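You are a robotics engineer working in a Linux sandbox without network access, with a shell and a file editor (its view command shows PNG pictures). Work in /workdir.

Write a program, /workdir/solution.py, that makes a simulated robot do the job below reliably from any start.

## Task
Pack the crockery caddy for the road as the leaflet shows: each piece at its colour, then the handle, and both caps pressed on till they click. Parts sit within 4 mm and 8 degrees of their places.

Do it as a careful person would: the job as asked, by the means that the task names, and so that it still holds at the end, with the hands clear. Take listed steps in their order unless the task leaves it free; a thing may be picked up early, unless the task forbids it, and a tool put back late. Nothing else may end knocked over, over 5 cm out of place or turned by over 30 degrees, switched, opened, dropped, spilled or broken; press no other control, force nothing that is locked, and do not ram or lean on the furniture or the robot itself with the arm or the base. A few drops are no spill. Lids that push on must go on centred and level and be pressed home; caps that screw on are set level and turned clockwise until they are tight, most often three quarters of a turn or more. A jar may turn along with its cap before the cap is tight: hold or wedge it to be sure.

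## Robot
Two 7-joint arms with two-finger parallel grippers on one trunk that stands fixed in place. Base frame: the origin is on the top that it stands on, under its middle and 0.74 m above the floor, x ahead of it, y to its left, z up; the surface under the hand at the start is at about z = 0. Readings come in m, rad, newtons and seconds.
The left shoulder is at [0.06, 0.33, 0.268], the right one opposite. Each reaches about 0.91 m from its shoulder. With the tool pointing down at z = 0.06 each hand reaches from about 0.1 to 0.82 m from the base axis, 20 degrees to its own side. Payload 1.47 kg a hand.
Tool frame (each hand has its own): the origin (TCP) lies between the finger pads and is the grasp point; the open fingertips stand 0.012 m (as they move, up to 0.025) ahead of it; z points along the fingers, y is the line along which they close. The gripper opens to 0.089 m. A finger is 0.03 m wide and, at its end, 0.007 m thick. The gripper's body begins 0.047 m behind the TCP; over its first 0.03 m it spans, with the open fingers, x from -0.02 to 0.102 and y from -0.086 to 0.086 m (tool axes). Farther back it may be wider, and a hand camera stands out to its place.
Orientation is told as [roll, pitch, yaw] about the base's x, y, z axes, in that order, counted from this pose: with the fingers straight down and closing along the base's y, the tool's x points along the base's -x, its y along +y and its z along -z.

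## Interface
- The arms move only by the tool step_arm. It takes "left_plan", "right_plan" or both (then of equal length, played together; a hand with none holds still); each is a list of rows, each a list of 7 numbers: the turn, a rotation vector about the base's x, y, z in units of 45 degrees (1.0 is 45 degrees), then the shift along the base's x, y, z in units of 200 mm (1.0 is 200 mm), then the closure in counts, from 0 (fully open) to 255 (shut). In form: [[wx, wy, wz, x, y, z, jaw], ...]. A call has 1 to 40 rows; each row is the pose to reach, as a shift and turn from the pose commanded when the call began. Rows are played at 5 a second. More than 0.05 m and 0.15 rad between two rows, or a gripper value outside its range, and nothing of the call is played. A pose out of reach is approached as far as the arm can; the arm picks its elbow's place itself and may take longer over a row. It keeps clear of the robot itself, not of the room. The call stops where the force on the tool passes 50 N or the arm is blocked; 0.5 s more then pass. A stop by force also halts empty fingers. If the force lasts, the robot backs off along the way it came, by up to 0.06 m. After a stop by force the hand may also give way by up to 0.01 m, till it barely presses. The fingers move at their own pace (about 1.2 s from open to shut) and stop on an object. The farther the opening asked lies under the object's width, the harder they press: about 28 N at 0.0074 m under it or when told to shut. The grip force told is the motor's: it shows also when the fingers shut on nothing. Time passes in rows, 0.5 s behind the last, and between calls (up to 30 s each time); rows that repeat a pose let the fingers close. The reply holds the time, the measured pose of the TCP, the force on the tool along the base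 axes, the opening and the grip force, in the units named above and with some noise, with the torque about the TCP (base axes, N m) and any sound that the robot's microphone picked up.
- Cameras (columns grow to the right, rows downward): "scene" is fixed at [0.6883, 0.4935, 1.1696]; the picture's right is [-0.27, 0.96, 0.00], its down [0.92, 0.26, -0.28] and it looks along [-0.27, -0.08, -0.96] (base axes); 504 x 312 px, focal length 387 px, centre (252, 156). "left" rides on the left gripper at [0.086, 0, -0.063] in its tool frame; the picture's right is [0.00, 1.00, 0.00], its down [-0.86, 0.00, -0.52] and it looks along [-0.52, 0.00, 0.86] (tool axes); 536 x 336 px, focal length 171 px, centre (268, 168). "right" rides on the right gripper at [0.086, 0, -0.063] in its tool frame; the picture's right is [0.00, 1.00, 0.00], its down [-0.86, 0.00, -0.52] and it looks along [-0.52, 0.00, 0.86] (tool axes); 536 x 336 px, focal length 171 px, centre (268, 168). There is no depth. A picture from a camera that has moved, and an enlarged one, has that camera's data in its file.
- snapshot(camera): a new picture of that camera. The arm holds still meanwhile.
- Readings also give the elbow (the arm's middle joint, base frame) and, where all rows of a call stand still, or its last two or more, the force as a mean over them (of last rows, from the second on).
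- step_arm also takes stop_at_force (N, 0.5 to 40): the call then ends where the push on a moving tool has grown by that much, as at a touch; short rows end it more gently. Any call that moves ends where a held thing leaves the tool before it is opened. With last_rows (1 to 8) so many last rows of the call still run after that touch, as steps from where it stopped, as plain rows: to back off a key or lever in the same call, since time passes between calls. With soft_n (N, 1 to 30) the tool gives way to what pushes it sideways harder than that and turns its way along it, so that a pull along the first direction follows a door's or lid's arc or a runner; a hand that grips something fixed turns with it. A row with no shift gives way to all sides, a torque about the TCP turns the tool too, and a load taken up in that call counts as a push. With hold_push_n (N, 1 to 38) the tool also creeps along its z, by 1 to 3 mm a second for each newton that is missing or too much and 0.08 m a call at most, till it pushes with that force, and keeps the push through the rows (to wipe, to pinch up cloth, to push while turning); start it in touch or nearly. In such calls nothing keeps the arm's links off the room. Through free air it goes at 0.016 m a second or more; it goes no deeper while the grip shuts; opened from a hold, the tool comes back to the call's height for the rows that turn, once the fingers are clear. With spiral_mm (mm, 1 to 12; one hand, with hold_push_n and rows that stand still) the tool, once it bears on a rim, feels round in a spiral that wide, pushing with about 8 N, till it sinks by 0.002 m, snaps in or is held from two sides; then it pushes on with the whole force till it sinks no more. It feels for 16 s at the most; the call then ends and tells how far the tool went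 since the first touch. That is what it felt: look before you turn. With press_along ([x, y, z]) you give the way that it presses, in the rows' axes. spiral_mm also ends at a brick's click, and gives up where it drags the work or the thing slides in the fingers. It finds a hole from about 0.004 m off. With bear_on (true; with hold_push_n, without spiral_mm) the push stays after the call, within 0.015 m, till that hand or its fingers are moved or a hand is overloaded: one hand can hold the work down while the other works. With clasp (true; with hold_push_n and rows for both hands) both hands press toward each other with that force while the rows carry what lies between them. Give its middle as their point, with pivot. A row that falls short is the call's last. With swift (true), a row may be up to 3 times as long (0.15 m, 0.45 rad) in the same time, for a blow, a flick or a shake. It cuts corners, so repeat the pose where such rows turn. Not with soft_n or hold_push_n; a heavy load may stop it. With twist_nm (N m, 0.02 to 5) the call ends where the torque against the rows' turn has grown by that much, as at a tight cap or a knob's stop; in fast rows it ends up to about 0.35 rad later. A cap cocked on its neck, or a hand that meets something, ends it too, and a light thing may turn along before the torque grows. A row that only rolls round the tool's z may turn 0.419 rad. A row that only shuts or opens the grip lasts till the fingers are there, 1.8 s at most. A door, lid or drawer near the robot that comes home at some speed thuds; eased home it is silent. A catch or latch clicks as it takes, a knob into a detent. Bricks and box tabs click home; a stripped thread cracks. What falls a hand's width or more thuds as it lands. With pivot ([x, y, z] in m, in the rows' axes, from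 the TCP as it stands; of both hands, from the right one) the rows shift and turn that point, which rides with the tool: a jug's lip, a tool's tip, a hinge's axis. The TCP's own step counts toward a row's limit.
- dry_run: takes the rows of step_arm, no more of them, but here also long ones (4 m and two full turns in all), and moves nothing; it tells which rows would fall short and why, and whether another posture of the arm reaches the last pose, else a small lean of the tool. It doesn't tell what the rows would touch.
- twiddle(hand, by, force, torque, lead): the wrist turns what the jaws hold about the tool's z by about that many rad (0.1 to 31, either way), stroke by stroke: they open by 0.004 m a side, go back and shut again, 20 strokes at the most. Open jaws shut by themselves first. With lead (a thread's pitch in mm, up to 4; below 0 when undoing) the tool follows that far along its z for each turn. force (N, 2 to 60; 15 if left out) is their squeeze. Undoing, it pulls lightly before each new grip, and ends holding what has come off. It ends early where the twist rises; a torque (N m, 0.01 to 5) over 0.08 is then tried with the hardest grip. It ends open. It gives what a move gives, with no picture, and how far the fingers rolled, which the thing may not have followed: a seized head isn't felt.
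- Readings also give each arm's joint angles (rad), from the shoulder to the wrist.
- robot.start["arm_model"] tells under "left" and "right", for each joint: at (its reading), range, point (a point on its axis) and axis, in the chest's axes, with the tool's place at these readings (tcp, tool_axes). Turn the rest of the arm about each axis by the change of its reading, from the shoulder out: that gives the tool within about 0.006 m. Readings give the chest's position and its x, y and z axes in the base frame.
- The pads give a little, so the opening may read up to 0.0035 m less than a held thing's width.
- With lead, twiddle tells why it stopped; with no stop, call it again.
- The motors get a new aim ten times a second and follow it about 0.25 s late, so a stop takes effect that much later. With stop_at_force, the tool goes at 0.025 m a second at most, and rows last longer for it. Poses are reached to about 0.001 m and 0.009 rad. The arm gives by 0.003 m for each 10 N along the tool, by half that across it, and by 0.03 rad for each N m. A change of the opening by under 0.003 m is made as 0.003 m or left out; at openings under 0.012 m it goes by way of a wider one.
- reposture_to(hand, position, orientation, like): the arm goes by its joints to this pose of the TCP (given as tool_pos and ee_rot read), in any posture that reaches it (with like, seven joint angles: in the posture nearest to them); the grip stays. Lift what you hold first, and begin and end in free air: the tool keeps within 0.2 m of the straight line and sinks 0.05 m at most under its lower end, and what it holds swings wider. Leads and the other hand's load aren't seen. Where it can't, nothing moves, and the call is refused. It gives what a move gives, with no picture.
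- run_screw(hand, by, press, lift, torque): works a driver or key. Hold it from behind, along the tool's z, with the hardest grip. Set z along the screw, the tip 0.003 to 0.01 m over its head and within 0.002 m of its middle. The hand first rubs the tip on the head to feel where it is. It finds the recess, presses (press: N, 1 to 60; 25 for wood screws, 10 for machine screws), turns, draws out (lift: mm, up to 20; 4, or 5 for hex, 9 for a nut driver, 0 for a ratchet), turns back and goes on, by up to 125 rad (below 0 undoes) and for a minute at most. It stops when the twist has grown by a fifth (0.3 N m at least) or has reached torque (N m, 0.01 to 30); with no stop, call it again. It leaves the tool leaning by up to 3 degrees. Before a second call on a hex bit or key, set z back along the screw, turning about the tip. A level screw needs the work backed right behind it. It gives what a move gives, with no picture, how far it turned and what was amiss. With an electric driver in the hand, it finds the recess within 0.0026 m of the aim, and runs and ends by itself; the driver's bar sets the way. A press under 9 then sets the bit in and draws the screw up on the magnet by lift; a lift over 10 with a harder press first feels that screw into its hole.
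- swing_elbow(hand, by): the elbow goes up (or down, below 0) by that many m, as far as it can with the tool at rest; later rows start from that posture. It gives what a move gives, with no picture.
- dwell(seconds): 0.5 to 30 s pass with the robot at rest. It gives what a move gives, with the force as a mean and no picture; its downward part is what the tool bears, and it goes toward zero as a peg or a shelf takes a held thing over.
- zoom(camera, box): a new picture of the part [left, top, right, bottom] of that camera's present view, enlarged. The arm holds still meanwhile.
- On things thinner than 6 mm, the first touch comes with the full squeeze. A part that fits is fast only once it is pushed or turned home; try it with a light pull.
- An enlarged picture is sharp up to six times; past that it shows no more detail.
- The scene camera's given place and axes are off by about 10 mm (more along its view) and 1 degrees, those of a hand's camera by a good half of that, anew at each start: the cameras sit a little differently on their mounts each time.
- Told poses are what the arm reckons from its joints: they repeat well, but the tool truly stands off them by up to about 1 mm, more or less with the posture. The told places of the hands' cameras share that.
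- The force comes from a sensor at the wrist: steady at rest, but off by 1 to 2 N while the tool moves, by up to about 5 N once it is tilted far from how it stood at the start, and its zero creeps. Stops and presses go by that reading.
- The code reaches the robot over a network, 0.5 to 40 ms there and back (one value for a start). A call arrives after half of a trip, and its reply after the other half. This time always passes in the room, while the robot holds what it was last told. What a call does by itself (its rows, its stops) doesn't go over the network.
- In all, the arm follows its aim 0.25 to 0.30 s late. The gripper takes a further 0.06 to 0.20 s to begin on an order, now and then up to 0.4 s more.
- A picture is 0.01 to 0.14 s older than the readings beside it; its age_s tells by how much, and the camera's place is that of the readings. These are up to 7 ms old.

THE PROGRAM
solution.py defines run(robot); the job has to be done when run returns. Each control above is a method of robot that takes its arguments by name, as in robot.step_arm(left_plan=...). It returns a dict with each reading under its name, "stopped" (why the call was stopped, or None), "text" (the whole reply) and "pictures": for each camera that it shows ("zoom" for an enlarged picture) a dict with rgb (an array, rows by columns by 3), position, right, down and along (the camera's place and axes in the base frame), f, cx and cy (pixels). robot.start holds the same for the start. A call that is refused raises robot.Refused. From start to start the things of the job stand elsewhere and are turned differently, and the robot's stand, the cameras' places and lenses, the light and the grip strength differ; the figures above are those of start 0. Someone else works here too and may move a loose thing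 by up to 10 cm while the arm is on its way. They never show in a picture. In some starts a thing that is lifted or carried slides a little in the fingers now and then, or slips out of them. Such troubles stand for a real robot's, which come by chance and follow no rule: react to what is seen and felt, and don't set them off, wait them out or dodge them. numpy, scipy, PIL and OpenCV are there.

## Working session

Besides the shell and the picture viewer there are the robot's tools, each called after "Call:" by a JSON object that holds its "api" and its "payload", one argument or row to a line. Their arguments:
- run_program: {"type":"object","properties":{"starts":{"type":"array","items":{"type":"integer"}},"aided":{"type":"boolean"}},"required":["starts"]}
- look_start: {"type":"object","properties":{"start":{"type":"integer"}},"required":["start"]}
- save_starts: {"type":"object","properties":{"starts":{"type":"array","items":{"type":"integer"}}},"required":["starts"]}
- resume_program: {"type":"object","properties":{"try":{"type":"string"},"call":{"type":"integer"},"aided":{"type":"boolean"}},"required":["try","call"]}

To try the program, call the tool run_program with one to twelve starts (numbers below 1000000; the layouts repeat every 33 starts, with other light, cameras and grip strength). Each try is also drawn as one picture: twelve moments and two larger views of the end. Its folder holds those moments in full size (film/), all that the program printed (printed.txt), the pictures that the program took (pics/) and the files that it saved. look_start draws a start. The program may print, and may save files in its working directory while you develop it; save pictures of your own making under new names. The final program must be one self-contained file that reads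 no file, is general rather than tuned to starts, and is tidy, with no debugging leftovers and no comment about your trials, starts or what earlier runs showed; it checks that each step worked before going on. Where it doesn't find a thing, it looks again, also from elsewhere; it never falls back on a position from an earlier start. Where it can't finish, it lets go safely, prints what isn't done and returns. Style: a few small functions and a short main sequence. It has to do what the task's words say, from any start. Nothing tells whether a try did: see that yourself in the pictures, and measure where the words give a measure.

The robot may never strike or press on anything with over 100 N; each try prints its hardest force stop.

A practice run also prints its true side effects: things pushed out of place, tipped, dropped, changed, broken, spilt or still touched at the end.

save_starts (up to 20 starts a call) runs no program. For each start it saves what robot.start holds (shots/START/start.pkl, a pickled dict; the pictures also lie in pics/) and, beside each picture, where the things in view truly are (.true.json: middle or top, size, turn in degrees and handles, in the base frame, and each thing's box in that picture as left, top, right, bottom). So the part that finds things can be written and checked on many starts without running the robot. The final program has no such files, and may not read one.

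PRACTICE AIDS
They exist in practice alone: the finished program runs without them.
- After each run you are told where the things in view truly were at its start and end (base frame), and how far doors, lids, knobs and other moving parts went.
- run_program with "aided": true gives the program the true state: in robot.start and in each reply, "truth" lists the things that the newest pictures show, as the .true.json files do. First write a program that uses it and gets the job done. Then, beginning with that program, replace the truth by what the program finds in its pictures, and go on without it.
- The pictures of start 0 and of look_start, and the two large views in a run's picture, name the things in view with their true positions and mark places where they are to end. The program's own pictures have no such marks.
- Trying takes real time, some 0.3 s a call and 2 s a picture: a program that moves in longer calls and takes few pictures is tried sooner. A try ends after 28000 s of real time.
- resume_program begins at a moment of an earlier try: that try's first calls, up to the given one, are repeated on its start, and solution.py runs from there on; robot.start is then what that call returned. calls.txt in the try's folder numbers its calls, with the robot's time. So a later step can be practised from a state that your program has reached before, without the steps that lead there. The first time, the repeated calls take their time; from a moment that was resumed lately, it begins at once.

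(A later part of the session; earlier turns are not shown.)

```bash
cd /workdir; cat src/c_arm.py src/d_vision.py
```

```text
# ---------------------------------------------------------------- arms

DOWN = np.diag([-1., 1, -1, 1])
WIDEST = .0888
LINK_RADII = np.array([.056, .058, .052, .052, .058, .056, .052, .052, .055, .05, .058, .055, .052, .045])


def tool_pose(at, yaw, tilt=0.0):
    return frame(at) @ spin("z", yaw) @ spin("y", tilt) @ DOWN


def level(pose):
    """The pose without its lean, and with its z down."""
    return tool_pose(pose[:3, 3], np.arctan2(-pose[0, 1], pose[1, 1]))


PARKED = dict(left=tool_pose((.36, .72, .36), -1.7, -.6), right=tool_pose((.40, -.46, .35), 1.7, -.7))


def fingertip(width):
    """How far the fingertips stand ahead of the TCP at this opening."""
    return np.sqrt(.055 ** 2 - (width / 2 - .009) ** 2) - .030


def hand_blocks(width):
    """Fingers and body of the gripper, each as the corners of its far and its near face."""
    tip, half = fingertip(width), width / 2
    blocks = [(box((-.015, .015), (s * half, s * (half + .007)), [tip]),
               box((-.017, .017), (s * half, s * (half + .034)), [tip - .06])) for s in (-1, 1)]
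    for xs, y, zs in [((-.02, .02), half + .042, (-.045, -.085)), ((-.038, .038), .054, (-.075, -.16)),
                      ((.04, .103), .022, (-.047, -.12)), ((-.056, -.04), .02, (-.07, -.12))]:
        blocks.append(tuple(box(xs, (-y, y), [z]) for z in zs))
    return blocks


@cache
def hand_points(width):
    """Points all over the gripper's surface, in the tool frame."""
    points = []
    for far, near in hand_blocks(width):
        corners = np.array([far, near]).reshape(2, 2, 2, 3)
        sides = near[2] - near[0], near[1] - near[0], near[0] - far[0]
        grid = box(*[np.linspace(0, 1, int(norm(side) / .012) + 2) for side in sides])
        u, v, w = (np.c_[1 - t, t] for t in grid[(grid % 1 == 0).any(1)].T)
        points.append(np.einsum("ni,nj,nk,kijc->nc", u, v, w, corners))
    return np.vstack(points)


class Arm:
    """One arm: its kinematics, its moves and its camera."""

    def __init__(self, robot, side):
        self.robot, self.side = robot, side
        model, chest = robot.start["arm_model"][side], np.array(robot.start["chest position"])
        self.zero, self.limits = np.array(model["at"]), np.array(model["range"])
        self.points = np.array(model["point"]) + chest
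        self.axes = model["axis"] / norm(model["axis"], axis=1, keepdims=True)
        self.rest = frame(model["tcp"] + chest)
        self.rest[:3, :3] = np.transpose(model["tool_axes"])
        self.foot = column(.062, 0, .34, self.points[0])
        self.parked = self.posture(PARKED[side][None])[0][0]
        self.mount = np.eye(4)      # from the camera's told pose to its true one
        self.gain = np.ones(3, np.float32)
        self.opening = WIDEST       # as last asked
        self.clicked = False
        self.blocked = []           # postures in which it could not go on
        self.read(robot.start)

    def read(self, reply):
        turn = Rotation.from_euler("xyz", reply[self.side + "_ee_rot"]).as_rotvec()
        self.pose = frame(reply[self.side + "_tool_pos"], turn) @ DOWN
        self.joints = np.array(reply[self.side + "_joint angles"])
        self.width = reply[self.side + "_width"]
        self.force = np.array(reply[self.side + "_ft_force"])
        self.clicked |= any(sound in str(reply.get("heard")) for sound in ("click", "snap"))
        if "blocked" in str(reply["stopped"]):
            self.blocked.append(self.joints)
        return reply["stopped"]

    def forward(self, joints):
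        """For each row of joint angles: the tool's pose, and a point and the axis of each joint."""
        chain, points, axes = np.tile(np.eye(4), (len(joints), 1, 1)), [], []
        for point, axis, angles in zip(self.points, self.axes, (joints - self.zero).T):
            points.append(chain[:, :3, :3] @ point + chain[:, :3, 3])
            axes.append(chain[:, :3, :3] @ axis)
            chain = chain @ frame(point, np.outer(angles, axis)) @ frame(-point)
        return chain @ self.rest, np.stack(points, 1), np.stack(axes, 1)

    def links(self, joints):
        """For each row of joint angles: the middles of balls that cover the links, from the shoulder out."""
        tool, points, axes = self.forward(joints)
        shoulder, upper, elbow, wrist, hand = points[:, (0, 2, 3, 4, 6)].swapaxes(0, 1)
        forearm = wrist - .65 * axes[:, 4] * ((wrist - elbow) * axes[:, 4]).sum(1, keepdims=True)
        reach, along = upper - shoulder, tool[:, :3, 2]
        return np.stack([shoulder - .065 * axes[:, 1], shoulder + .33 * reach - .055 * axes[:, 1], shoulder + .35 * reach,
                         shoulder + .65 * reach, upper, elbow, elbow + .055 * axes[:, 3], (elbow + forearm) / 2 + .045 * axes[:, 3],
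                         forearm, (forearm + wrist) / 2, wrist, hand - .085 * along, hand, hand + .07 * along], 1)

    def follow(self, joints, poses, free=np.ones(7), steps=12):
        """The joint angles that small steps lead to, and by how much they miss the poses."""
        for _ in range(steps):
            reached, points, axes = self.forward(joints)
            shift, turn = offset(reached, poses)
            miss = np.c_[shift, .3 * turn]
            rates = np.concatenate([np.cross(axes, reached[:, None, :3, 3] - points), .3 * axes], 2) * free[:, None]
            step = (rates @ np.linalg.solve(rates.swapaxes(1, 2) @ rates + 1e-5 * np.eye(6), miss[..., None]))[..., 0]
            joints = joints + step / np.maximum(1, abs(step).max(1, keepdims=True) / .3)
        return joints, norm(miss, axis=1)

    def posture(self, poses, swing=0.0):
        """Joint angles for the poses with the elbow swung aside by that much, and their miss."""
        wrist = poses[:, :3, 3] - .247 * poses[:, :3, 2] - self.points[0]
        bearing = np.arctan2(wrist[:, 1], wrist[:, 0])
        yaw, way = np.arctan2(-poses[:, 0, 1], poses[:, 1, 1]), np.sign(self.axes[0, 2])
        joints = np.tile([0, -.2, 0, 2., 0, 1.3, 0], (len(poses), 1))
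        joints[:, 0], joints[:, 2] = way * bearing - swing, swing
        joints[:, 6] = way * (np.pi - (yaw - bearing) % (2 * np.pi))
        joints, miss = self.follow(joints, poses, np.arange(7) != 2, 16)
        joints[:, 6] = (joints[:, 6] + np.pi) % (2 * np.pi) - np.pi
        return joints, miss

    def order(self, control, **arguments):
        """Gives the robot an order; tells why it stopped on the way, if it did."""
        try:
            return self.read(getattr(self.robot, control)(**arguments))
        except self.robot.Refused as refusal:
            raise Trouble(f"the robot refused a move ({refusal})") from refusal

    def play(self, shifts, turns=0, **options):
        """Plays these shifts and turns, one a row."""
        jaw = round(255 * float(np.clip(1 - self.opening / WIDEST, 0, 1)))
        shifts, turns = np.broadcast_arrays(shifts, turns)
        rows = [np.r_[turn / (np.pi / 4), shift / .2].tolist() + [jaw] for shift, turn in zip(shifts, turns)]
        return self.order("step_arm", **{self.side + "_plan": rows}, **options)

    def move(self, pose, stride=.045, **options):
        """Goes straight to the pose."""
        shift, turn = offset(self.pose, pose)
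        count = min(int(max(norm(shift) / stride, norm(turn) / .13)) + 1, 39)
        parts = np.minimum(np.arange(1, count + 2) / count, 1)
        return self.play(np.outer(parts, shift), np.outer(parts, turn), **options)

    def stay(self, rows=3, **options):
        return self.play(np.zeros((rows, 3)), **options)

    def grip(self, opening):
        self.opening = opening
        self.stay()

    def swing(self, joints):
        """Goes by the joints to this posture."""
        pose = self.forward(joints[None])[0][0]
        turn = Rotation.from_matrix((pose @ DOWN)[:3, :3]).as_euler("xyz")
        return self.order("reposture_to", hand=self.side, position=pose[:3, 3].tolist(),
                          orientation=turn.tolist(), like=joints.tolist())

# ---------------------------------------------------------------- seeing

TABLE_COLOUR = np.array([205, 175, 140.])
TINTS = dict(red=(1, -1, 0), yellow=(0, 1, -1), green=(-1, 1, 0), blue=(-1, 0, 1), wood=(1, 0, -1),
             white=(.4, .4, .4), black=(-.4, -.4, -.4))
TESTS = dict(red=lambda r, g, b: r > 1.6 * g,
             yellow=lambda r, g, b: (b < .52 * g) & (g > .66 * r) & (g < r),
             green=lambda r, g, b: (g > 1.2 * r) & (g > 1.2 * b),
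             blue=lambda r, g, b: (b > 1.3 * r) & (b > 1.1 * g),
             wood=lambda r, g, b: (r > 1.3 * g) & (r < 1.7 * g) & (b < .7 * g),
             black=lambda r, g, b: r + g + b < 270,
             grey=lambda r, g, b: (b > .76 * r) & (b < 1.2 * r) & (r > 70),
             white=lambda r, g, b: b > 175,
             paper=lambda r, g, b: (b > .76 * r) & (g > 125))
TABLE = (-.1, -.4, .62, 1.0)        # where things are looked for: least x and y, most x and y
CELL = .003
FOUND = .3      # the least support for a thing that is there
COARSE = (.012, .008, .005, .003, .002, .0015)  # how far from an outline its edge is sought, step by step
FINE = COARSE[2:]


class View:
    """A picture from a hand's camera, with the fingers blanked out."""

    def __init__(self, picture, arm, wide):
        self.arm, self.tool, self.width, self.wide = arm, arm.pose, arm.width, wide
        self.told = frame(picture["position"], Rotation.from_matrix(
            np.transpose([picture["right"], picture["down"], picture["along"]])).as_rotvec())
        self.focal, self.centre = picture["f"], np.array([picture["cx"], picture["cy"]]) - .5
        self.raw = picture["rgb"]
        self.develop()

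    def develop(self):
        self.image = cv2.GaussianBlur(self.raw.astype(np.float32), (0, 0), .7) * self.arm.gain
        for far, near in hand_blocks(self.width)[:3]:
            self.blank(apply(self.tool, np.r_[far, near]), .001)

    def blank(self, points, margin):
        """Blanks out the convex body round these points."""
        pixels = np.vstack([self.project(points + shift)[0] for shift in box(*[(-margin, margin)] * 3)])
        cv2.fillConvexPoly(self.image, cv2.convexHull(pixels.astype(np.int32)), (np.nan,) * 3)

    @property
    def pose(self):
        return self.told @ self.arm.mount

    def corrected(self, change):
        """The same picture, as from a camera whose pose is changed by that much."""
        view = copy(self)
        view.told = change @ self.told
        return view

    def project(self, points):
        local = apply(inv(self.pose), points)
        return self.focal * local[:, :2] / np.maximum(local[:, 2:], .005) + self.centre, local[:, 2]

    @property
    def size(self):
        return np.array(self.raw.shape[1::-1])

    def shows(self, points, blockers=()):
        """The share of the points that are in sight."""
        pixels, depth = self.project(points)
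        inside = (depth > .02) & (pixels > 0).all(1) & (pixels < self.size - 1).all(1)
        clear = np.isfinite(self.image[pixels[inside, 1].astype(int), pixels[inside, 0].astype(int), 0])
        return (clear & ~hidden(blockers, self.pose[:3, 3], points[inside])).sum() / len(points)

    def box_round(self, points):
        """The part of the picture to enlarge so as to see these points."""
        pixels = np.clip(self.project(points)[0], 0, self.size)
        half = self.size / 2 * np.clip(((np.ptp(pixels, axis=0) + 24) / self.size).max(), .17, .9)
        middle = np.clip((pixels.min(0) + pixels.max(0)) / 2, half, self.size - half)
        return np.r_[middle - half, middle + half].tolist()

    def from_above(self, image, z, area):
        """The image as it falls on the level z: rows along x, columns along y, NaN where it doesn't."""
        lens = np.array([[self.focal, 0, self.centre[0]], [0, self.focal, self.centre[1]], [0, 0, 1]])
        level = np.array([[0, CELL, area[0]], [CELL, 0, area[1]], [0, 0, z], [0, 0, 1]])
        warp = lens @ inv(self.pose)[:3] @ level
        rows, columns = round((area[2] - area[0]) / CELL), round((area[3] - area[1]) / CELL)
        result = cv2.warpPerspective(image, warp, (columns, rows), flags=cv2.INTER_LINEAR | cv2.WARP_INVERSE_MAP,
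                                     borderValue=(np.nan,) * 3)
        result[warp[2, 0] * np.arange(columns) + warp[2, 1] * np.arange(rows)[:, None] + warp[2, 2] < .02] = np.nan
        return result

    def trace(self, points, colour, reach, blockers):
        """Seeks the edge of a convex feature along its outline.

        Gives a row for each spot in sight: the spot, the outline's normal there, how far along it
        the edge lies (NaN if there is none) and the size of a pixel."""
        pixels, depth = self.project(points)
        if depth.min() < .01 or (pixels.max(0) < 0).any() or (pixels.min(0) > self.size).any():
            return np.empty((0, 8))
        first = cv2.convexHull(pixels.astype(np.float32), returnPoints=False)[:, 0]
        second = np.roll(first, -1)
        sides = pixels[second] - pixels[first]
        lengths = norm(sides, axis=1) + 1e-9
        sides = sides / lengths[:, None]
        bends = norm(np.roll(sides, 1, 0) - sides, axis=1) + norm(np.roll(sides, -1, 0) - sides, axis=1)
        ends = np.r_[0, np.cumsum(lengths / lengths.sum() + .5 * bends / (bends.sum() + 1e-9) * np.minimum(1, lengths / .3))]
        count = int(np.clip(lengths.sum() / 5, 8, 80))
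        side, part = np.divmod(np.interp((np.arange(count) + .5) / count * ends[-1], ends, np.arange(len(ends))), 1)
        side = side.astype(int)
        spots = points[first[side]] + part[:, None] * (points[second[side]] - points[first[side]])
        normals = sides[side] @ [[0, -1], [1, 0]]
        pixels, depth = self.project(spots)

        span = np.maximum(reach * self.focal / depth, 2.5)
        across = np.linspace(-1, 1, 2 * int(min(40, span.max() * 1.5)) + 1)

        def sample(shift):
            at = (pixels[:, None] + (np.outer(span, across) + shift)[..., None] * normals[:, None]).astype(np.float32)
            return cv2.remap(self.image, at, None, cv2.INTER_LINEAR, borderValue=(np.nan,) * 3)

        inside = sample(-1)
        step = inside - sample(1)
        strength = step @ np.float32(TINTS[colour]) if colour in TINTS else .6 * norm(step, axis=2)
        left, middle, right = strength[:, :-2], strength[:, 1:-1], strength[:, 2:]
        peaks = np.where((middle >= left) & (middle > right) & (middle > 5), np.sqrt(abs(middle)), 0)
        for other in COLOURS:
            if colour in COLOURS and colour != other:
                peaks[TESTS[other](*cv2.split(inside[:, 1:-1]))] = 0
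        best = np.arange(count), np.argmax(peaks * (1 - .6 * across[1:-1] ** 2), 1)
        fraction = .5 * (left - right)[best] / np.minimum((left - 2 * middle + right)[best], -1e-6)
        found = np.where(peaks[best] > 0, span * (across[best[1] + 1] + fraction * (across[1] - across[0])), np.nan)

        pixel = depth / self.focal
        slant = ((pixels - self.centre) * normals).sum(1) / self.focal
        rows = np.c_[spots, np.c_[normals, -slant] @ self.pose[:3, :3].T, found * pixel, pixel]
        rows = rows[np.isfinite(strength[:, len(across) // 2])]
        return rows[~hidden(blockers, self.pose[:3, 3], rows[:, :3])]


def balance(arm, views):
    """Sets the camera's gains so that the table has its usual colour."""
    table = np.vstack([view.from_above(view.image, 0, (.1, -.2, .5, .8))[::4, ::4].reshape(-1, 3) for view in views])
    table = table[table.sum(1) > np.nanmedian(table.sum(1))]
    arm.gain = np.float32(arm.gain * TABLE_COLOUR / np.median(table, 0))
    for view in views:
        view.develop()


def is_free(shape, pose, blockers):
    return all(gap(planes, apply(pose, shape.middle)) > .003 for planes in blockers)


def candidates(shape, views, area, blockers, count=4):
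    """The free poses at which the colours in the pictures speak most for the shape."""
    border = int(max(norm(points, axis=1).max() for points, _, _ in shape.marks) / CELL) + 2
    wider = np.add(area, np.array([-1, -1, 1, 1]) * border * CELL)
    masks, layers = {}, {}

    def layer(colour, z):
        if colour not in masks:
            masks[colour] = [TESTS[colour](*cv2.split(view.image)) + 0 * view.image[..., 0] for view in views]
        if (colour, z) not in layers:
            seen = np.array([view.from_above(mask, z, wider) for view, mask in zip(views, masks[colour])])
            layers[colour, z] = np.nansum(seen, 0) / (np.isfinite(seen).sum(0) + np.float32(.5))
        return layers[colour, z]

    votes = []
    for attitude in shape.rests:
        vote = 0
        for points, colour, weight in shape.marks:
            for x, y, z in np.rint(apply(attitude, points) / CELL).astype(int):
                vote = vote + weight / len(points) * layer(colour, z * CELL)[border + x:x - border, border + y:y - border]
        votes.append(vote)
    which, vote = np.argmax(votes, 0), np.max(votes, 0)
    poses = []
    while len(poses) < count and vote.max() > .1:
        i, j = np.unravel_index(vote.argmax(), vote.shape)
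        pose = frame((area[0] + i * CELL, area[1] + j * CELL, 0)) @ shape.rests[which[i, j]]
        if is_free(shape, pose, blockers):
            poses.append(pose)
        vote[max(i - 6, 0):i + 7, max(j - 6, 0):j + 7] = 0
    return poses


def edges(outlines, pose, views, reach, blockers):
    return np.vstack([view.trace(apply(pose, points), colour, reach, blockers)
                      for view in views for points, colour in outlines])


def fit(outlines, pose, views, blockers=(), slack=STANDING, reaches=COARSE, about=None, arm=None):
    """Moves the pose until the outlines lie on edges; with an arm, its camera's mount as well.

    The slack is told in the frame about, by default the pose's own without its lean."""
    slack = np.r_[slack, np.full(6 * bool(arm), .02)]
    total, pivot = np.zeros(len(slack)), inv(pose) @ (level(pose) if about is None else about)
    for reach in reaches:
        rates, misses = [], []
        for view in views:
            rows = edges(outlines, pose, [view], reach, blockers)
            rows = rows[np.isfinite(rows[:, 6])]
            spots, normals = rows[:, :3], rows[:, 3:6]
            frames = [(1, pose @ pivot)] + [(-1, view.pose)] * bool(arm)
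            rates.append(np.hstack([sign * part @ at[:3, :3] for sign, at in frames
                                    for part in (normals, np.cross(spots - at[:3, 3], normals))]))
            misses.append(rows[:, 6:])
        rates, (miss, pixel) = np.vstack(rates), np.vstack(misses).T
        noise, step = np.hypot(pixel, .0005), np.zeros(len(slack))
        for scale in (reach, reach / 2, reach / 4, reach / 6, reach / 6):
            weight = 1 / noise ** 2 / (1 + ((miss - rates @ step) / np.maximum(scale, pixel / 2)) ** 2)
            step = np.linalg.solve(rates.T * weight @ rates + np.diag(slack ** -2), rates.T @ (weight * miss) - total / slack ** 2)
        pose, total = pose @ pivot @ frame(step[:3], step[3:6]) @ inv(pivot), total + step
        if arm:
            arm.mount = arm.mount @ frame(step[6:9], step[9:])
    return pose


def support(outlines, pose, views, blockers=(), tolerance=.001):
    miss, pixel = edges(outlines, pose, views, 3 * tolerance, blockers)[:, 6:].T
    return np.nansum(np.exp(-(miss / np.hypot(.7 * pixel, tolerance)) ** 2)) / (len(miss) + 10)


def is_missing(shape, pose, views, blockers):
    """Whether the pictures have a clear view of the pose, and yet do not show the shape there."""
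    return (support(shape.outlines, pose, views, blockers, .002) < FOUND / 2
            and len(edges(shape.outlines, pose, views, .002, blockers)) >= 12
            and any(view.wide and view.shows(apply(pose, shape.points), blockers) > .2 for view in views))


def best_fit(shape, outlines, starts, views, blockers):
    """Of the free poses that fits lead to from these starts, the one that the pictures support most."""
    reaches = (.03, .02) * bool(norm(shape.middle) > .15) + COARSE
    poses = [fit(outlines, pose, views, blockers, shape.slack, reaches) for pose in starts]
    rated = [(pose, support(outlines, pose, views, blockers)) for pose in poses if is_free(shape, pose, blockers)]
    return max(rated, key=lambda pair: pair[1], default=(None, 0))


def search(shape, views, blockers, area):
    """The pose within the area at which the pictures show the shape best, and how well they do."""
    wide = [view for view in views if view.wide]
    plain = shape.outlines if shape.doubts is None else shape.outlines[:1]
    pose, score = best_fit(shape, plain, candidates(shape, wide, area, blockers), wide, blockers)
    if shape.falls is not None and score < 1.3 * FOUND:
        spots = [apply(near, shape.middle)[0] * (1, 1, 0) for near in candidates(replace(shape, rests=shape.falls), wide, area, blockers, 2)]
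        lying = best_fit(shape, plain, [frame(spot) @ fall for spot in spots for fall in shape.falls], wide, blockers)
        if lying[1] > score + .1:
            return lying
    if pose is None or shape.doubts is None:
        return pose, score
    pose = max(pose @ shape.doubts, key=lambda pose: support(shape.outlines[1:], pose, views, blockers, .0015))
    twins = pose @ shape.doubts[::len(shape.doubts) // 2]
    pose = max((fit(shape.outlines, twin, views, blockers, shape.slack, FINE) for twin in twins),
               key=lambda pose: support(shape.outlines[1:], pose, views, blockers))
    return pose, support(shape.outlines, pose, wide, blockers)
```

```bash
cd /workdir; cat src/e_plan.py; sed -n 1,260p src/f_cell.py
```

```text
# ---------------------------------------------------------------- planning

ROOM = [solid(box(*spans)) for spans in [((-1, 1), (-1.5, 1.5), (-1, 0)),           # the table
                                         ((-1, -.18), (-1.5, 1.5), (0, 2)),         # the wall behind it
                                         ((-.14, .042), (-.042, .042), (0, .11)),   # the robot's clamp
                                         ((-.08, -.01), (-.03, .03), (0, 2))]]      # and its pole
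KNUCKLES = np.array([(0, -.055, -.025), (0, .055, -.025), (.07, 0, -.085)])     # and the camera, in the tool frame
SWINGS = np.array([0, -.4, .4, -.8, .8, -1.2, 1.2])
ROOMY = 6       # a way that costs less than this is good enough
TRAVEL = .23        # hand and load travel above this height


def crowding(solids, points, least, scale, radius=0.0):
    """For each set of points: a cost that grows as they near the solids, and is infinite too near."""
    cost = np.zeros(len(points))
    if len(points):
        centres = points.mean(1)
        spread = norm(points - centres[:, None], axis=2).max() + np.max(radius) + least + 5 * scale
        for planes in solids:
            near = (gap(planes, centres) < spread) & np.isfinite(cost)
            room = (gap(planes, points[near]) - radius).min(1) - least
            cost[near] += np.where(room > 0, np.exp(-abs(room) / scale), np.inf)
    return cost


def link_cost(arm, joints, solids):
    """The cost of each posture: the arm near solids or itself, near its joints' ends, or near where it was blocked."""
    balls, others = arm.links(joints), [planes for planes in solids if planes is not arm.foot]
    play = np.minimum(joints - arm.limits[:, 0], arm.limits[:, 1] - joints).min(1)
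    fold = norm(apply(arm.forward(joints)[0], KNUCKLES)[:, :, None] - balls[:, None, :3], axis=3).min((1, 2))
    return 3 * (crowding(others, balls, .008, .015, LINK_RADII) + crowding([arm.foot], balls[:, 9:], .02, .02, LINK_RADII[9:])
                + np.where(play > .1, np.exp(-abs(play) / .15), np.inf) + np.exp((.095 - fold) / .01)
                + sum(2 * np.exp(-3 * norm(joints - blocked, axis=1) ** 2) for blocked in arm.blocked))


@cache
def surroundings(arm):
    """What is always in the arm's way: the room, and the other arm where it is parked."""
    balls = arm.other.links(arm.other.parked[None])[0]
    bodies = [lathe((.7 * r, -.7 * r), (r, 0), (.7 * r, .7 * r), (0, r), (0, -r), n=8) + at for at, r in zip(balls, LINK_RADII + .02)]
    return ROOM + [solid(np.vstack(bodies[a:b])) for a, b in [(0, 3), (2, 6), (5, 11), (10, 14)]]


def above(thing, pose, tools, width):
    """The tool poses raised to where the hand and the thing in it can travel."""
    lowest = np.minimum(apply(tools, hand_points(width))[..., 2].min(-1), apply(pose, thing.shape.points)[:, 2].min())
    return lifted(tools, np.maximum(TRAVEL - lowest, .04))


def grasps(grip):
    """The tool poses of this grip, in the thing's frame."""
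    tools = tool_pose((0, 0, 0), np.add(grip.sides, np.pi / 2)[:, None], np.array([grip.leans])).reshape(-1, 4, 4)
    return frame(grip.pivot, (0, grip.slope, 0)) @ tools @ frame((0, 0, grip.bite - fingertip(grip.width)))


def hand_cost(tools, widths, solids, least):
    """The cost of each tool pose for the hand coming down open, and shut. The widths are those two openings."""
    cost = np.where(tools[:, 2, 2] < -.5, 1 + tools[:, 2, 2], np.inf)
    for rise, width in [(0, widths[0]), (.05, widths[0]), (0, widths[1])]:
        ok = np.isfinite(cost)
        cost[ok] += crowding(solids, apply(lifted(tools[ok], rise), hand_points(width)), least, .006)
    return cost


def approach_costs(arms, thing, pose, holds, widths, solids, least=.001):
    """For each arm: the cost of each hold, turned in all ways that are alike, and the posture to come down from."""
    tools = (pose @ thing.shape.alike @ holds[:, None]).reshape(-1, 4, 4)
    cost = hand_cost(tools, widths, solids, least)
    for arm in arms:
        costs, postures = np.full(len(tools), np.inf), np.zeros((len(tools), 7))
        ok = np.isfinite(cost) & (norm(pose[:2, 3] - arm.points[0, :2]) < .8)
        costs[ok] = cost[ok] + hand_cost(tools[ok], widths, surroundings(arm), least)
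        ok = np.isfinite(costs)
        if ok.any():
            low, swing = np.repeat(tools[ok], len(SWINGS), 0), np.tile(SWINGS, ok.sum())
            high = above(thing, pose, low, widths[1])
            start, miss = arm.posture(high, swing)
            total, joints = np.where(miss < 1e-4, .6 * abs(swing), np.inf), start.copy()
            for part in np.linspace(0, 1, 4):
                go = np.isfinite(total)
                if go.any():
                    joints[go], miss = arm.follow(joints[go], (high + part * (low - high))[go], steps=4)
                    total[go] += np.where(miss < 1e-4, link_cost(arm, joints[go], solids + surroundings(arm)) / 3, np.inf)
            best = total.reshape(ok.sum(), -1).argmin(1) + np.arange(ok.sum()) * len(SWINGS)
            costs[ok], postures[ok] = costs[ok] + total[best], start[best]
        yield costs.reshape(len(holds), -1), postures.reshape(len(holds), -1, 7)


@dataclass
class Approach:
    """A way to bring an arm's hand to a thing: straight down from a posture."""
    cost: float
    arm: Arm
    posture: np.ndarray
    grip: Grip
    hold: np.ndarray        # the tool's pose in the thing's frame


def plan_take(arms, thing, goal, solids, busy):
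    """The best way to take the thing so that it can be set down at the goal, or None."""
    ways = []
    for rank, grip in enumerate(thing.grips):
        holds = grasps(grip)
        takes = approach_costs(arms, thing, thing.pose, holds, (grip.opening, grip.width), solids)
        puts = approach_costs(arms, thing, goal, holds, (grip.loose, grip.width), solids)
        for arm, (take, postures), (put, _) in zip(arms, takes, puts):
            cost = take + put.min(1, keepdims=True) + (arm is not busy) + 2 * rank
            i, j = np.unravel_index(cost.argmin(), cost.shape)
            ways.append(Approach(cost[i, j], arm, postures[i, j], grip, thing.shape.alike[j] @ holds[i]))
        way = min(ways, key=lambda way: way.cost)
        if way.cost < ROOMY:
            break
    return way if np.isfinite(way.cost) else None


def plan_put(arm, thing, grip, hold, goal, solids):
    """The best way to set down at the goal a thing that is held like that, or None."""
    (cost, postures), = approach_costs([arm], thing, goal, hold[None], (grip.loose, grip.width), solids, -.002)
    j = cost.argmin()
    return Approach(cost[0, j], arm, postures[0, j], grip, thing.shape.alike[j] @ hold) if np.isfinite(cost[0, j]) else None


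def free_spots(solids, near, attitudes):
    """Poses on the table in these attitudes, at a few spots well apart; first the roomy ones near this point."""
    spots = box(np.arange(.2, .51, .02), np.arange(-.2, .85, .02), [.005])
    room = np.min([gap(planes, spots) for planes in solids], 0)
    merit = np.where(room > .05, np.minimum(room, .09) - .1 * norm(spots - near, axis=1), -np.inf)
    for _ in range(6):
        spot = spots[merit.argmax()]
        if np.isfinite(merit.max()):
            yield from frame(spot * (1, 1, 0)) @ attitudes
        merit[norm(spots - spot, axis=1) < .1] = -np.inf


def route(arm, end, points, solids):
    """Postures that lead the arm, and these points of its tool frame, freely to the end posture."""
    def cost(way):
        joints = np.vstack([np.linspace(a, b, 12)[1:] for a, b in zip(way, way[1:])])
        crowded = crowding(solids, apply(arm.forward(joints)[0], points), .004, .012) + link_cost(arm, joints, solids)
        return crowded.max() + abs(np.diff(way, axis=0)).sum()

    solids, direct = solids + surroundings(arm), np.linspace(arm.joints, end, 3)
    ways = [direct[::2], np.array([arm.joints, arm.parked, end])]
    for out, up in [(0, .04), (0, .08), (0, .14), (0, .2), (.1, .06), (.2, .1)]:
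        raised = arm.follow(direct, frame((out, 0, up)) @ arm.forward(direct)[0])[0]
        ways += [np.r_[direct[:1], via, direct[2:]] for via in (raised[1:2], raised)]
    costs = [cost(way) for way in ways]
    if np.isinf(min(costs)):
        raise Trouble("there is no free way for the arm")
    way = ways[np.argmin(costs)]
    return [stop for a, b in zip(way, way[1:]) for stop in np.linspace(a, b, int(abs(b - a).max() / .9) + 2)[1:]]


# ---------------------------------------------------------------- the work

LOOKOUTS = dict(right=[((.36, -.12, .28), -2.9, .1), ((.30, .10, .28), -4.5, 0), ((.33, .20, .28), -3.0, -.2),
                       ((.28, .22, .28), -1.4, .35), ((.27, .12, .28), .2, 0), ((.25, -.05, .30), -1.5, .2)],
                left=[((.28, .72, .32), -1.57, .2), ((.42, .62, .30), -3.14, 0), ((.38, .47, .30), -4.7, 0),
                      ((.40, .18, .30), -4.7, 0), ((.42, 0, .30), -3.6, 0), ((.43, .30, .28), -3.14, 0),
                      ((.38, .42, .30), -1.3, 0)])
CHECKS = [LOOKOUTS["left"][k] for k in (3, 5, 6)]
TILES = ([20, 0, 288, 168], [248, 0, 516, 168], [134, 110, 402, 278])
GRIPPED = (.002, .002, .002, 1e-5, 1e-5, 1e-5)  # how far a held thing may be off, in the level tool's frame
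SLID = (.0002, .001, .006, 1e-5, 1e-5, 1e-5)
TILTED = (.0005, .001, .006, .05, .08, .01)
IN_SEAT = (.004, .004, .002, .07, .07, .1)      # and a standing thing, in its own
EDGE_ON = (.004, 1e-5, .0002, 1e-5, .001, .1)   # seen from its edge, a plate only shows a shift across
ASKEW = (.03, .03, .003, 1e-5, .05, .5)         # a plate that has been moved may stand higher or lean otherwise
# A plate is led down its slot's wall with its foot toward that wall, so that it stays upright.
TO_WALL = frame((0, -.0027, .033), (-.03, 0, 0)) @ frame((0, 0, -.033))
NEAR = .05      # the hand looks from this far above its grasp
GIVE, SINK = .00015, .0003      # how far the arm gives for each newton, sideways and along the tool
AROUND = (-.13, -.13, .13, .13)     # where a thing that has been moved is looked for first
TRIES = 4
TAPS = lathe((.0009, 0), n=6), lathe((.0018, 0), n=12), lathe((.0027, 0), n=18)     # where to feel for a hole
PRESSES = [Grip((0, np.copysign(.014, lean) * np.cos(lean), CAP_TOP + .014 * np.sin(abs(lean))), 0, 0, 0, (-lean,))
           for lean in (.17, -.17, .34, -.34, .5, -.5)]     # with the edge of the shut fingertips


class Cell:
    """The robot, and what it knows of the things on the table."""

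    def __init__(self, robot):
        self.robot = robot
        self.arms = [Arm(robot, side) for side in LOOKOUTS]
        self.arms[0].other, self.arms[1].other = self.arms[::-1]
        self.arm = self.arms[1]     # the one at work; the other is parked
        self.steps = steps()
        self.plates, *_, (self.handle,), self.caps = self.steps
        self.caddy, self.rack = Thing("caddy", caddy()), Thing("plate rack", RACK)
        self.parts = [thing for step in self.steps for thing in step]
        self.sought = [Thing("leaflet", leaflet()), Thing("spoon stand", stand())] + self.parts
        self.held = self.grip = self.hold = self.origin = self.bias = None
        self.surveys = 0

    def blockers(self, *but):
        things = [thing for thing in [self.caddy, self.rack] + self.sought if thing.pose is not None and thing not in but]
        return [arm.foot for arm in self.arms] + [planes for thing in things for planes in thing.solids()]

    def goal(self, thing):
        return self.caddy.pose @ (TO_WALL @ thing.seat if thing in self.plates else thing.seat)

    def place(self, thing, pose):
        """Takes note of where a thing is; what is packed goes with the caddy."""
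        for part in self.parts:
            if thing is self.caddy and part.packed:
                part.pose = pose @ inv(thing.pose) @ part.pose
        thing.pose = pose

    def plan(self, thing, goal, without=()):
        return plan_take(self.arms, thing, goal, self.blockers(thing, *without), self.arm)

    # ------------------------------------------------------------ getting about

    def outline(self):
        """Points on the hand and on what it holds, in the tool frame."""
        if not self.held:
            return hand_points(self.arm.opening)
        return np.r_[hand_points(self.grip.width), apply(inv(self.hold), self.held.shape.points)]

    def is_holding(self):
        return self.held is not None and self.arm.width > max(self.grip.width / 2, self.grip.width - .006)

    def check_hold(self):
        if self.held and not self.is_holding():
            raise Trouble("it slipped out of the fingers")

    def travel(self, posture):
        for stop in route(self.arm, posture, self.outline(), self.blockers(self.held)):
            stopped = self.arm.swing(stop)
            self.check_hold()
            if stopped:
                raise Trouble("the arm was stopped on its way")

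    def use(self, arm):
        if arm is not self.arm:
            self.travel(self.arm.parked)
            self.arm = arm

    def rise(self):
        """Goes straight up, gently at first, to where the hand can travel."""
        arm = self.arm
        height = TRAVEL - apply(arm.pose, self.outline())[:, 2].min()
        start = arm.pose
        stopped = height > 0 and (arm.move(lifted(start, .03), stride=.01) or height > .03 and arm.move(lifted(start, height)))
        self.check_hold()
        if stopped:
            raise Trouble("the hand was stopped on its way up")

    # ------------------------------------------------------------ looking

    def look(self, *subjects, boxes=()):
        """A picture from the working hand, and enlargements of these boxes and sets of points."""
        arm = self.arm
        wide = View(self.robot.snapshot(camera=arm.side)["pictures"][arm.side], arm, True)
        boxes = list(boxes) + [wide.box_round(points) for points in subjects if wide.shows(points) > .1]
        return [wide] + [View(self.robot.zoom(camera=arm.side, box=b)["pictures"]["zoom"], arm, False) for b in boxes]

    def tour(self, arm, lookouts, *subjects, boxes=(), aside=0):
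        views = []
        self.use(arm)
        for at, yaw, tilt in lookouts:
            pose = tool_pose(np.add(at, (.03 * aside, 0, .04 * aside)), yaw + .3 * aside, tilt)
            try:
                self.travel(arm.posture(pose[None])[0][0])
            except Trouble as trouble:
                print("a lookout is out of reach:", trouble)
            views += self.look(*subjects, boxes=boxes)
        return views

    def calibrate(self, arm, views):
        """Sets the camera's colours by the table, and its place on the hand by the caddy."""
        balance(arm, views)
        outlines = self.caddy.shape.outlines
        for pose in candidates(self.caddy.shape, [view for view in views if view.wide], TABLE, []):
            pose = fit(outlines, pose, views, reaches=(.02, .015) + COARSE, arm=arm)
            if support(outlines, pose, views) > FOUND:
                for view in views:
                    view.develop()
                return pose
            arm.mount = np.eye(4)
        raise Trouble("the caddy is not to be seen")

    def is_there(self, thing, views, slack=IN_SEAT):
        """Whether the pictures show the thing near where it is known to be; if so, that is corrected."""
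        if thing.pose is None:
            return False
        shape, blockers = thing.shape, self.blockers(thing)
        pose = fit(shape.outlines, thing.pose, views, blockers, np.minimum(shape.slack, slack), COARSE[1:])
        score = support(shape.outlines, pose, views, blockers)
        note("  there", thing.name, (pose[:3, 3] - thing.pose[:3, 3]) * 1000, score)
        if score > FOUND:
            self.place(thing, pose)
        return score > FOUND

    def survey(self):
        """Finds all things from the lookouts of both hands, which differ from one survey to the next."""
        views, first, aside = [], self.caddy.pose is None, self.surveys % 2
        self.surveys += 1
        for arm in self.arms:
            own = self.tour(arm, LOOKOUTS[arm.side], boxes=TILES, aside=aside)
            found = self.calibrate(arm, own) if first else self.caddy.pose
            views += own
        self.caddy.pose = found
        if not first:
            self.find_again(self.caddy, views, TABLE)
        lost = [thing for thing in self.sought if not thing.packed and not self.is_there(thing, views)]
        for thing in lost:
            thing.pose = None
        for thing in lost:
            pose, score = search(thing.shape, views, self.blockers(), TABLE)
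            thing.pose = pose if score > FOUND else None
            note("  search", thing.name, None if pose is None else pose[:3, 3], score) if not first or score < .38 else 0
        plates = np.array([thing.pose for thing in self.plates if thing.pose is not None])
        if first and len(plates):
            self.rack.pose = frame(plates[:, :3, 3].mean(0) * (1, 1, 0), (0, 0, np.arctan2(*plates[0, 1::-1, 0])))

    def find_again(self, thing, views, area):
        """If the thing is in plain view but no longer where it was, finds it within the area; tells if it did."""
        shape, blockers = thing.shape, self.blockers(thing, *[part for part in self.parts if part.packed and thing is self.caddy])
        if not is_missing(shape, thing.pose, views, blockers):
            return False
        before = support(shape.outlines, thing.pose, views, blockers, .002)
        pose, score = search(shape, views, blockers, area)
        note("  doubt", thing.name, before, score, None if pose is None else (pose - thing.pose)[:3, 3] * 1000)
        if score > FOUND + before:
            self.place(thing, pose)
        return score > FOUND + before

    def notice_changes(self, views):
        """Whether any loose thing near the hand has been moved; if so, it is found anew."""
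        near = [thing for thing in [self.caddy] + self.sought[1:] if thing.pose is not None and not thing.packed
                and thing is not self.held and norm((thing.pose - self.arm.pose)[:2, 3]) < .3]
        changed = [thing for thing in near if self.find_again(thing, views, np.tile(thing.pose[:2, 3], 2) + AROUND)]
        if any(thing in self.plates for thing in changed):    # one picture does not place a plate well
            raise Trouble("a plate is not where it was")
        return bool(changed)

    def has_slid(self, *places):
        """Corrects the hold where the pictures from all these places agree on that; tells if it changed much."""
        arm, shape = self.arm, self.held.shape
        places = [[view.corrected(arm.pose @ self.bias @ inv(view.tool)) for view in views] for views in places]
        fingers = [solid(apply(arm.pose, np.r_[block])) for block in hand_blocks(arm.width)[:3]]

        def scores(pose):
            return np.array([support(shape.outlines, pose, views, fingers) for views in places])

        pose = before = arm.pose @ inv(self.hold)
        for slack, drops, turns in [(SLID, np.arange(5) * .006, [0]), (TILTED, [0, .006], [0, -.1, .1])]:
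            starts = [lifted(arm.pose @ spin("y", turn) @ inv(arm.pose) @ pose, -drop) for drop in drops for turn in turns]
            fits = [fit(shape.outlines, start, sum(places, []), fingers, slack, FINE, level(arm.pose)) for start in starts]
            seen = max(fits, key=lambda seen: scores(seen).min())
            note("  hold", apply(seen - before, np.zeros((1, 3)))[0] * 1000, np.degrees(norm(offset(seen, before)[1])), scores(pose), scores(seen), "TAKEN" * int((scores(seen) > scores(pose) + .12).all()))
            if (scores(seen) > scores(pose) + .12).all():
                pose = seen
        self.hold = inv(pose) @ arm.pose
        return norm(offset(before, pose)[1]) > .05

    # ------------------------------------------------------------ handling

    def reach(self, thing, spot):
        """Brings the open fingers just above the thing, to take it to the spot or else to its place."""
        for _ in range(3):
            way = self.plan(thing, self.goal(thing) if spot is None else spot)
            if not way:
                raise Trouble("there is no room to take it")
            note(thing.name, way.cost, way.arm.side, "tilt", np.degrees(np.arcsin((thing.pose @ way.hold)[2, 0])))
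            self.use(way.arm)
            self.travel(way.posture)
            if self.notice_changes(self.look(boxes=TILES)):
                continue
            self.arm.opening = way.grip.opening
            if self.arm.move(lifted(thing.pose @ way.hold, NEAR), stop_at_force=8):
                raise Trouble("the hand met something")
            views = self.look(thing.points)
            if not self.notice_changes(views):
                if self.is_there(thing, views, EDGE_ON if thing in self.plates else IN_SEAT):
                    return way
                raise Trouble("it is not where it was")
            self.rise()
        raise Trouble("things keep moving")

    def take(self, thing, spot=None):
        """Grips the thing and lifts it."""
        way = self.reach(thing, spot)
        arm, grip = way.arm, way.grip
        arm.move(lifted(thing.pose @ way.hold, NEAR - .008))
        if arm.move(thing.pose @ way.hold, stop_at_force=6):
            raise Trouble("the fingers met something")
        arm.grip(0)
        note("  width", arm.width * 1000, grip.width * 1000, arm.force)
        if not max(grip.width - .004, .0015) < arm.width < grip.width + .004:
            raise Trouble("the fingers did not close on it")
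        views, blockers = self.look(thing.points), self.blockers(thing)
        if thing is self.handle:    # its hole is in view only now
            self.is_there(thing, views)
        seen = fit(thing.shape.outlines, thing.pose, views, blockers, GRIPPED, FINE, level(arm.pose))
        across = arm.pose[:3, 1] * (arm.pose[:3, 1] @ (seen - thing.pose)[:3, 3])
        note("  bias", (seen - thing.pose)[:3, 3] * 1000, across * 1000, support(thing.shape.outlines, seen, views, blockers))
        if is_missing(thing.shape, seen, views, blockers) and not thing.troubles:
            raise Trouble("it does not seem to be well between the fingers")
        if thing in self.plates:
            thing.shape.slack = ASKEW
        self.held, self.grip, self.origin = thing, grip, frame(across) @ thing.pose
        self.hold, self.bias = inv(self.origin) @ arm.pose, inv(arm.pose) @ self.origin @ inv(seen) @ arm.pose
        self.rise()

    def carry(self, spot=None):
        """Brings the held thing just above the spot, or else above its place, and gives the pictures from there."""
        arm, thing = self.arm, self.held
        for _ in range(TRIES):
```

```bash
cd /workdir; sed -n 261,540p src/f_cell.py; cat src/dev.py build.sh
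```

```text
            goal = self.goal(thing) if spot is None else spot
            way = plan_put(arm, thing, self.grip, self.hold, goal, self.blockers(thing))
            if not way:
                raise Trouble("there is no room to set it down")
            self.travel(way.posture)
            self.hold, thing.pose = way.hold, arm.pose @ inv(way.hold)
            high = self.look(thing.points, self.caddy.points)
            if self.notice_changes(high):
                continue
            stopped = arm.move(lifted(goal @ self.hold, thing.entry + .016), stop_at_force=6)
            self.check_hold()
            thing.pose = arm.pose @ inv(self.hold)
            low = self.look(np.r_[thing.points, apply(goal, thing.shape.points)])
            tilted = thing not in self.plates and self.has_slid(high[:2], low)
            if not tilted and not stopped:
                return low
            self.rise()
        raise Trouble("it does not get near its place")

    def aim(self, views):
        """Corrects the caddy's pose by close pictures of the held thing's ring or slot."""
        thing, outlines = self.held, self.caddy.shape.outlines
        thing.pose, mouth = self.arm.pose @ inv(self.hold), lifted(self.goal(thing), thing.entry)
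        for view in views:
            for points, _ in thing.shape.outlines:
                view.blank(apply(thing.pose, points), .002)
        seen = fit(outlines, self.caddy.pose, views, self.blockers(), (.002, .002, .001, 1e-5, 1e-5, .005), FINE, about=frame(mouth[:3, 3]))
        shift = ((seen - self.caddy.pose) @ thing.seat)[:3, 3]
        note("  caddy", shift * 1000, support(outlines, seen, views, self.blockers()))
        self.place(self.caddy, frame(shift * (1, 1, 0)) @ self.caddy.pose)

    def is_in(self, home):
        self.check_hold()
        return (self.arm.pose - home)[2, 3] < min(.6 * self.held.entry, .016)

    def lower(self, home):
        """Goes straight down till the held thing bears."""
        self.arm.move(frame(np.r_[(self.arm.pose - home)[:2, 3], -.002]) @ home, stride=.002, stop_at_force=4)
        note("  down", (self.arm.pose - home)[:3, 3] * 1000, self.arm.force)

    def sinks_in(self, home):
        """Lowers the held thing, letting a bevel lead it aside; tells whether it went into its place."""
        arm = self.arm
        arm.stay()
        free = arm.force
        self.lower(home)
        if self.is_in(home):
            return True
        for _ in range(10):
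            push = arm.force - free
            arm.play([np.r_[1.5 * GIVE * push[:2], max(SINK * (push[2] - 5), -.001)]] * 3)
            note("  ease", (arm.pose - home)[:3, 3] * 1000, arm.force - free)
            if self.is_in(home):
                self.lower(home)
                return self.is_in(home)
        arm.play([(0, 0, SINK * (arm.force - free)[2])] * 3)
        return False

    def feel_for_hole(self):
        """Taps lightly round where the held thing bears, until it meets nothing."""
        arm, up = self.arm, np.array([0, 0, .0015])
        arm.play([up] * 3)
        free, taps = arm.force[2], np.vstack(TAPS)
        for shift in np.diff(taps, axis=0, prepend=0):
            arm.play([shift] * 2 + [shift - 2 * up] * 3)
            note("  tap", shift * 1000, arm.pose[:3, 3] * 1000, arm.force)
            if arm.force[2] < free + 1.5:
                return
            arm.play([2 * up] * 2)

    def insert(self):
        """Lowers the held thing into its place, feeling for the way in where it has to."""
        arm, thing = self.arm, self.held
        for _ in range(TRIES):
            views = self.carry()
            if thing.seat[2, 3] < SHOULDER:
                self.aim(views)
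            home = self.goal(thing) @ self.hold
            arm.move(lifted(home, (arm.pose - home)[2, 3]))
            if self.sinks_in(home):
                return
            self.feel_for_hole()
            if self.sinks_in(home):
                return
            self.rise()
        raise Trouble("it does not go into its place")

    def release(self, pose):
        """Lets go of the held thing, which stands at this pose."""
        self.held.pose, self.held = pose, None
        self.arm.grip(self.grip.loose)
        self.rise()

    def set_down(self, spot):
        self.carry(spot)
        home = spot @ self.hold
        self.arm.move(lifted(home, (self.arm.pose - home)[2, 3]))
        if not self.sinks_in(home):
            raise Trouble("something is in the way of setting it down")
        self.release(spot)

    def press(self, cap):
        """Presses the cap down with the shut fingertips, harder and harder, till it clicks."""
        way = self.plan(replace(cap, grips=PRESSES), cap.pose, [cap])
        if not way:
            raise Trouble("there is no room to press it")
        note("press", way.cost, way.arm.side, np.degrees(np.arcsin((cap.pose @ way.hold)[2, 0])))
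        arm = way.arm
        self.use(arm)
        arm.clicked = False
        arm.grip(0)
        self.travel(way.posture)
        arm.move(lifted(cap.pose @ way.hold, .008), stop_at_force=5)
        free = arm.force
        for _ in range(20):
            push = arm.force - free
            if arm.clicked or arm.play([np.r_[GIVE * push[:2], -.0015]] * 3):
                break
            note("  push", (arm.pose - cap.pose @ way.hold)[:3, 3] * 1000, arm.force - free, arm.clicked)
        self.rise()
        if not arm.clicked:
            raise Trouble("it does not click")

    def pack(self, thing):
        self.take(thing)
        self.arm.clicked = False
        self.insert()
        self.release(self.goal(thing))
        if thing in self.caps and not self.arm.clicked:
            self.press(thing)
        thing.packed = True

    def cost_later(self, thing, pose, without=()):
        """What it will cost to pack the thing from this pose, once those before it are in the caddy."""
        before = self.parts[:self.parts.index(thing)]
        solids = self.blockers(thing, *before, *without)
        solids += [planes for part in before for planes in replace(part, pose=self.goal(part)).solids()]
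        way = plan_take(self.arms, replace(thing, pose=pose), self.goal(thing), solids, self.arm)
        return way.cost if way else np.inf

    def set_aside(self, thing):
        """Puts the thing on a free spot from which it can be packed; one that lies may just be turned round."""
        attitudes = UPRIGHT if thing.shape.alike is ROUND else ROUND[::6]
        if thing.pose[2, 2] < .5:
            attitudes = np.r_[attitudes, thing.shape.falls[::3]]
        least, best = np.inf, None
        for spot in free_spots(self.blockers(), self.caddy.pose[:3, 3], attitudes):
            if least > ROOMY and thing not in self.plates and self.plan(thing, spot):
                least, best = min((least, best), (self.cost_later(thing, spot), spot), key=lambda pair: pair[0])
        if best is None:
            raise Trouble("there is no room to take it")
        note("ASIDE", thing.name, best[:2, 3], least)
        self.take(thing, best)
        self.set_down(best)

    def make_room(self, thing):
        """Sets aside a loose thing that is in the way of packing this one, or else this one."""
        ends = np.array([thing.pose, self.goal(thing)])
        others = [other for other in self.parts if other is not thing and not other.packed and other.pose is not None]
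        others.sort(key=lambda other: norm((ends - other.pose)[:, :2, 3], axis=1).min())
        self.set_aside(next((other for k, other in enumerate(others[:4]) if self.plan(thing, ends[1], others[:k + 1])), thing))

    def let_go(self):
        """Sets down what the hand may still hold right where it is, and gets the hand clear."""
        arm = self.arm
        with suppress(Trouble):
            arm.stay()
            if self.is_holding():
                arm.move(lifted(arm.pose, -arm.pose[2, 3]), stop_at_force=4)
            self.held = None
            if arm.opening == 0 and arm.width > .001:
                arm.grip(min(round(arm.width + .01, 3), WIDEST))
            self.rise()

    def recover(self):
        """Puts back what the hand still holds, and looks at everything anew."""
        thing = self.held
        with suppress(Trouble):
            if self.is_holding():
                self.rise()
                self.set_down(self.origin)
        if self.held:
            thing.pose = self.goal(thing)   # it may have fallen right into its place
        self.let_go()
        self.survey()
        if thing and thing.pose is not None and thing not in self.caps:
            thing.packed = norm(apply(thing.pose - self.goal(thing), thing.shape.middle)) < .006

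    def sits_right(self, thing, views, step):
        """Measures a packed thing against its place, closely if it is of this step; takes note of where it is if wrong."""
        shape, seat, blockers = thing.shape, self.caddy.pose @ thing.seat, self.blockers(thing)
        seen = fit(shape.outlines, self.goal(thing), views, blockers, IN_SEAT, COARSE[1:])
        before, score = (support(shape.outlines, pose, views, blockers) for pose in (seat, seen))
        off, lean = norm(apply(seen - seat, shape.middle)), abs(seen[2, 0])
        note("  seated", thing.name, apply(seen - seat, shape.middle)[0] * 1000, np.degrees(offset(seat, seen)[1]), before, score) if thing in self.plates or off > .002 else 0
        if thing in step and step is self.plates and thing.troubles < 2:
            near = off < .0032 and lean < .047
        else:
            near = off < (.004 if thing in step else .007) or score < before + .15
        if near and score > FOUND / 2:
            return True
        thing.pose = seen
        return False

    def inspect(self, step):
        """Looks at the caddy from three sides; tells whether the step's things sit right, and unpacks those that don't."""
        views = self.tour(self.arms[1], CHECKS, self.caddy.points, *[thing.points for thing in step])
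        self.is_there(self.caddy, views)
        for thing in self.parts:
            if thing.packed and not self.sits_right(thing, views, step):
                note("MISPLACED", thing.name)
                print(f"{thing.name}: it does not sit right")
                if thing in step and thing not in self.caps:
                    thing.packed, thing.troubles = False, thing.troubles + 1
        return all(thing.packed for thing in step)


def attempt(cell, action, thing):
    """Does something with a thing; if that goes wrong, says so and gets ready to go on."""
    try:
        action(thing)
    except Trouble as trouble:
        note("TROUBLE", thing.name, trouble)
        print(f"{thing.name}: {trouble}")
        thing.troubles += 1
        cell.recover()


def clear_corners(cell):
    """Stands elsewhere the things that could not be reached once the caddy fills up."""
    for thing in cell.parts:
        if thing not in cell.plates and thing.pose is not None and np.isinf(cell.cost_later(thing, thing.pose, cell.parts)):
            attempt(cell, cell.set_aside, thing)


def pack_next(cell, left):
    """Packs the first of these things that there is room for; else finds the first one or makes room for it."""
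    thing = next((thing for thing in left if thing.pose is not None and cell.plan(thing, cell.goal(thing))), None)
    if thing:
        attempt(cell, cell.pack, thing)
    elif left[0].pose is None:
        left[0].troubles += 1
        cell.survey()
    else:
        attempt(cell, cell.make_room, left[0])


def do_step(cell, step):
    """Packs the things of a step and checks that they sit right."""
    for _ in range(3 * len(step) + TRIES):
        left = [thing for thing in step if not thing.packed]
        if any(thing.troubles > TRIES for thing in left):
            break
        pack_next(cell, left)
        if all(thing.packed for thing in step) and cell.inspect(step):
            return
    raise Trouble("a step could not be finished")


def run(robot):
    cell = Cell(robot)
    try:
        for arm in cell.arms:
            arm.move(lifted(arm.pose, max(0, .37 - arm.pose[2, 3])))
        cell.survey()
        clear_corners(cell)
        for step in cell.steps:
            do_step(cell, step)
        cell.travel(cell.arm.parked)
    except Trouble as trouble:
        print(trouble)
        cell.let_go()
    print("not done:", ", ".join(thing.name for thing in cell.parts if not thing.packed) or "nothing")


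# ================================================================ practice logging
import pickle as _pickle, time as _time, traceback as _tb, resource as _res
_N = [0, _time.time()]
def _log(name, k, r):
    r = dict(r)
    if r.get('pictures'): r['pictures'] = {c: {a: b for a, b in p.items() if a != 'rgb'} for c, p in r['pictures'].items()}
    with open('log.pkl', 'ab') as f: _pickle.dump((name, k, r, _time.time()), f)
    _N[0] += 1
def note(*a):
    def f(x):
        if isinstance(x, np.ndarray): return '[' + ' '.join('%.1f' % v if abs(x).max() > .99 else '%.3f' % v for v in x.ravel()) + ']'
        return '%.3f' % x if isinstance(x, (float, np.floating)) else str(x)
    with open('notes.txt', 'a') as o: o.write('%4d ' % (_N[0] - 1) + ' '.join(map(f, a)) + '\n')
class _Spy:
    def __init__(s, robot):
        s._r = robot; s.start = robot.start; s.Refused = robot.Refused
        _log('start', {}, robot.start)
    def __getattr__(s, name):
        f = getattr(s._r, name)
        def call(**k):
            try:
                r = f(**k)
            except s._r.Refused as e:
                _log(name, k, {'refused': str(e)}); print('REFUSED', _N[0] - 1, name, str(e)[:200]); raise
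            _log(name, k, r)
            if 'leant' in r['text']: print('LEANT', _N[0] - 1)
            return r
        return call
_run = run
def run(robot):
    try:
        _run(_Spy(robot))
    except Exception:
        print(_tb.format_exc()[-330:])
    finally:
        print('real s', round(_time.time() - _N[1]), 'cpu s', round(_time.process_time()), 'MB', _res.getrusage(_res.RUSAGE_SELF).ru_maxrss // 1024)
#!/bin/bash
cd /workdir
if [ "$1" = final ]; then cat src/[a-f]_*.py | grep -v '^ *note(' > solution.py; else cat src/[a-f]_*.py src/dev.py > solution.py; fi
python -c "import ast;ast.parse(open('solution.py').read())" && wc -l solution.py
```

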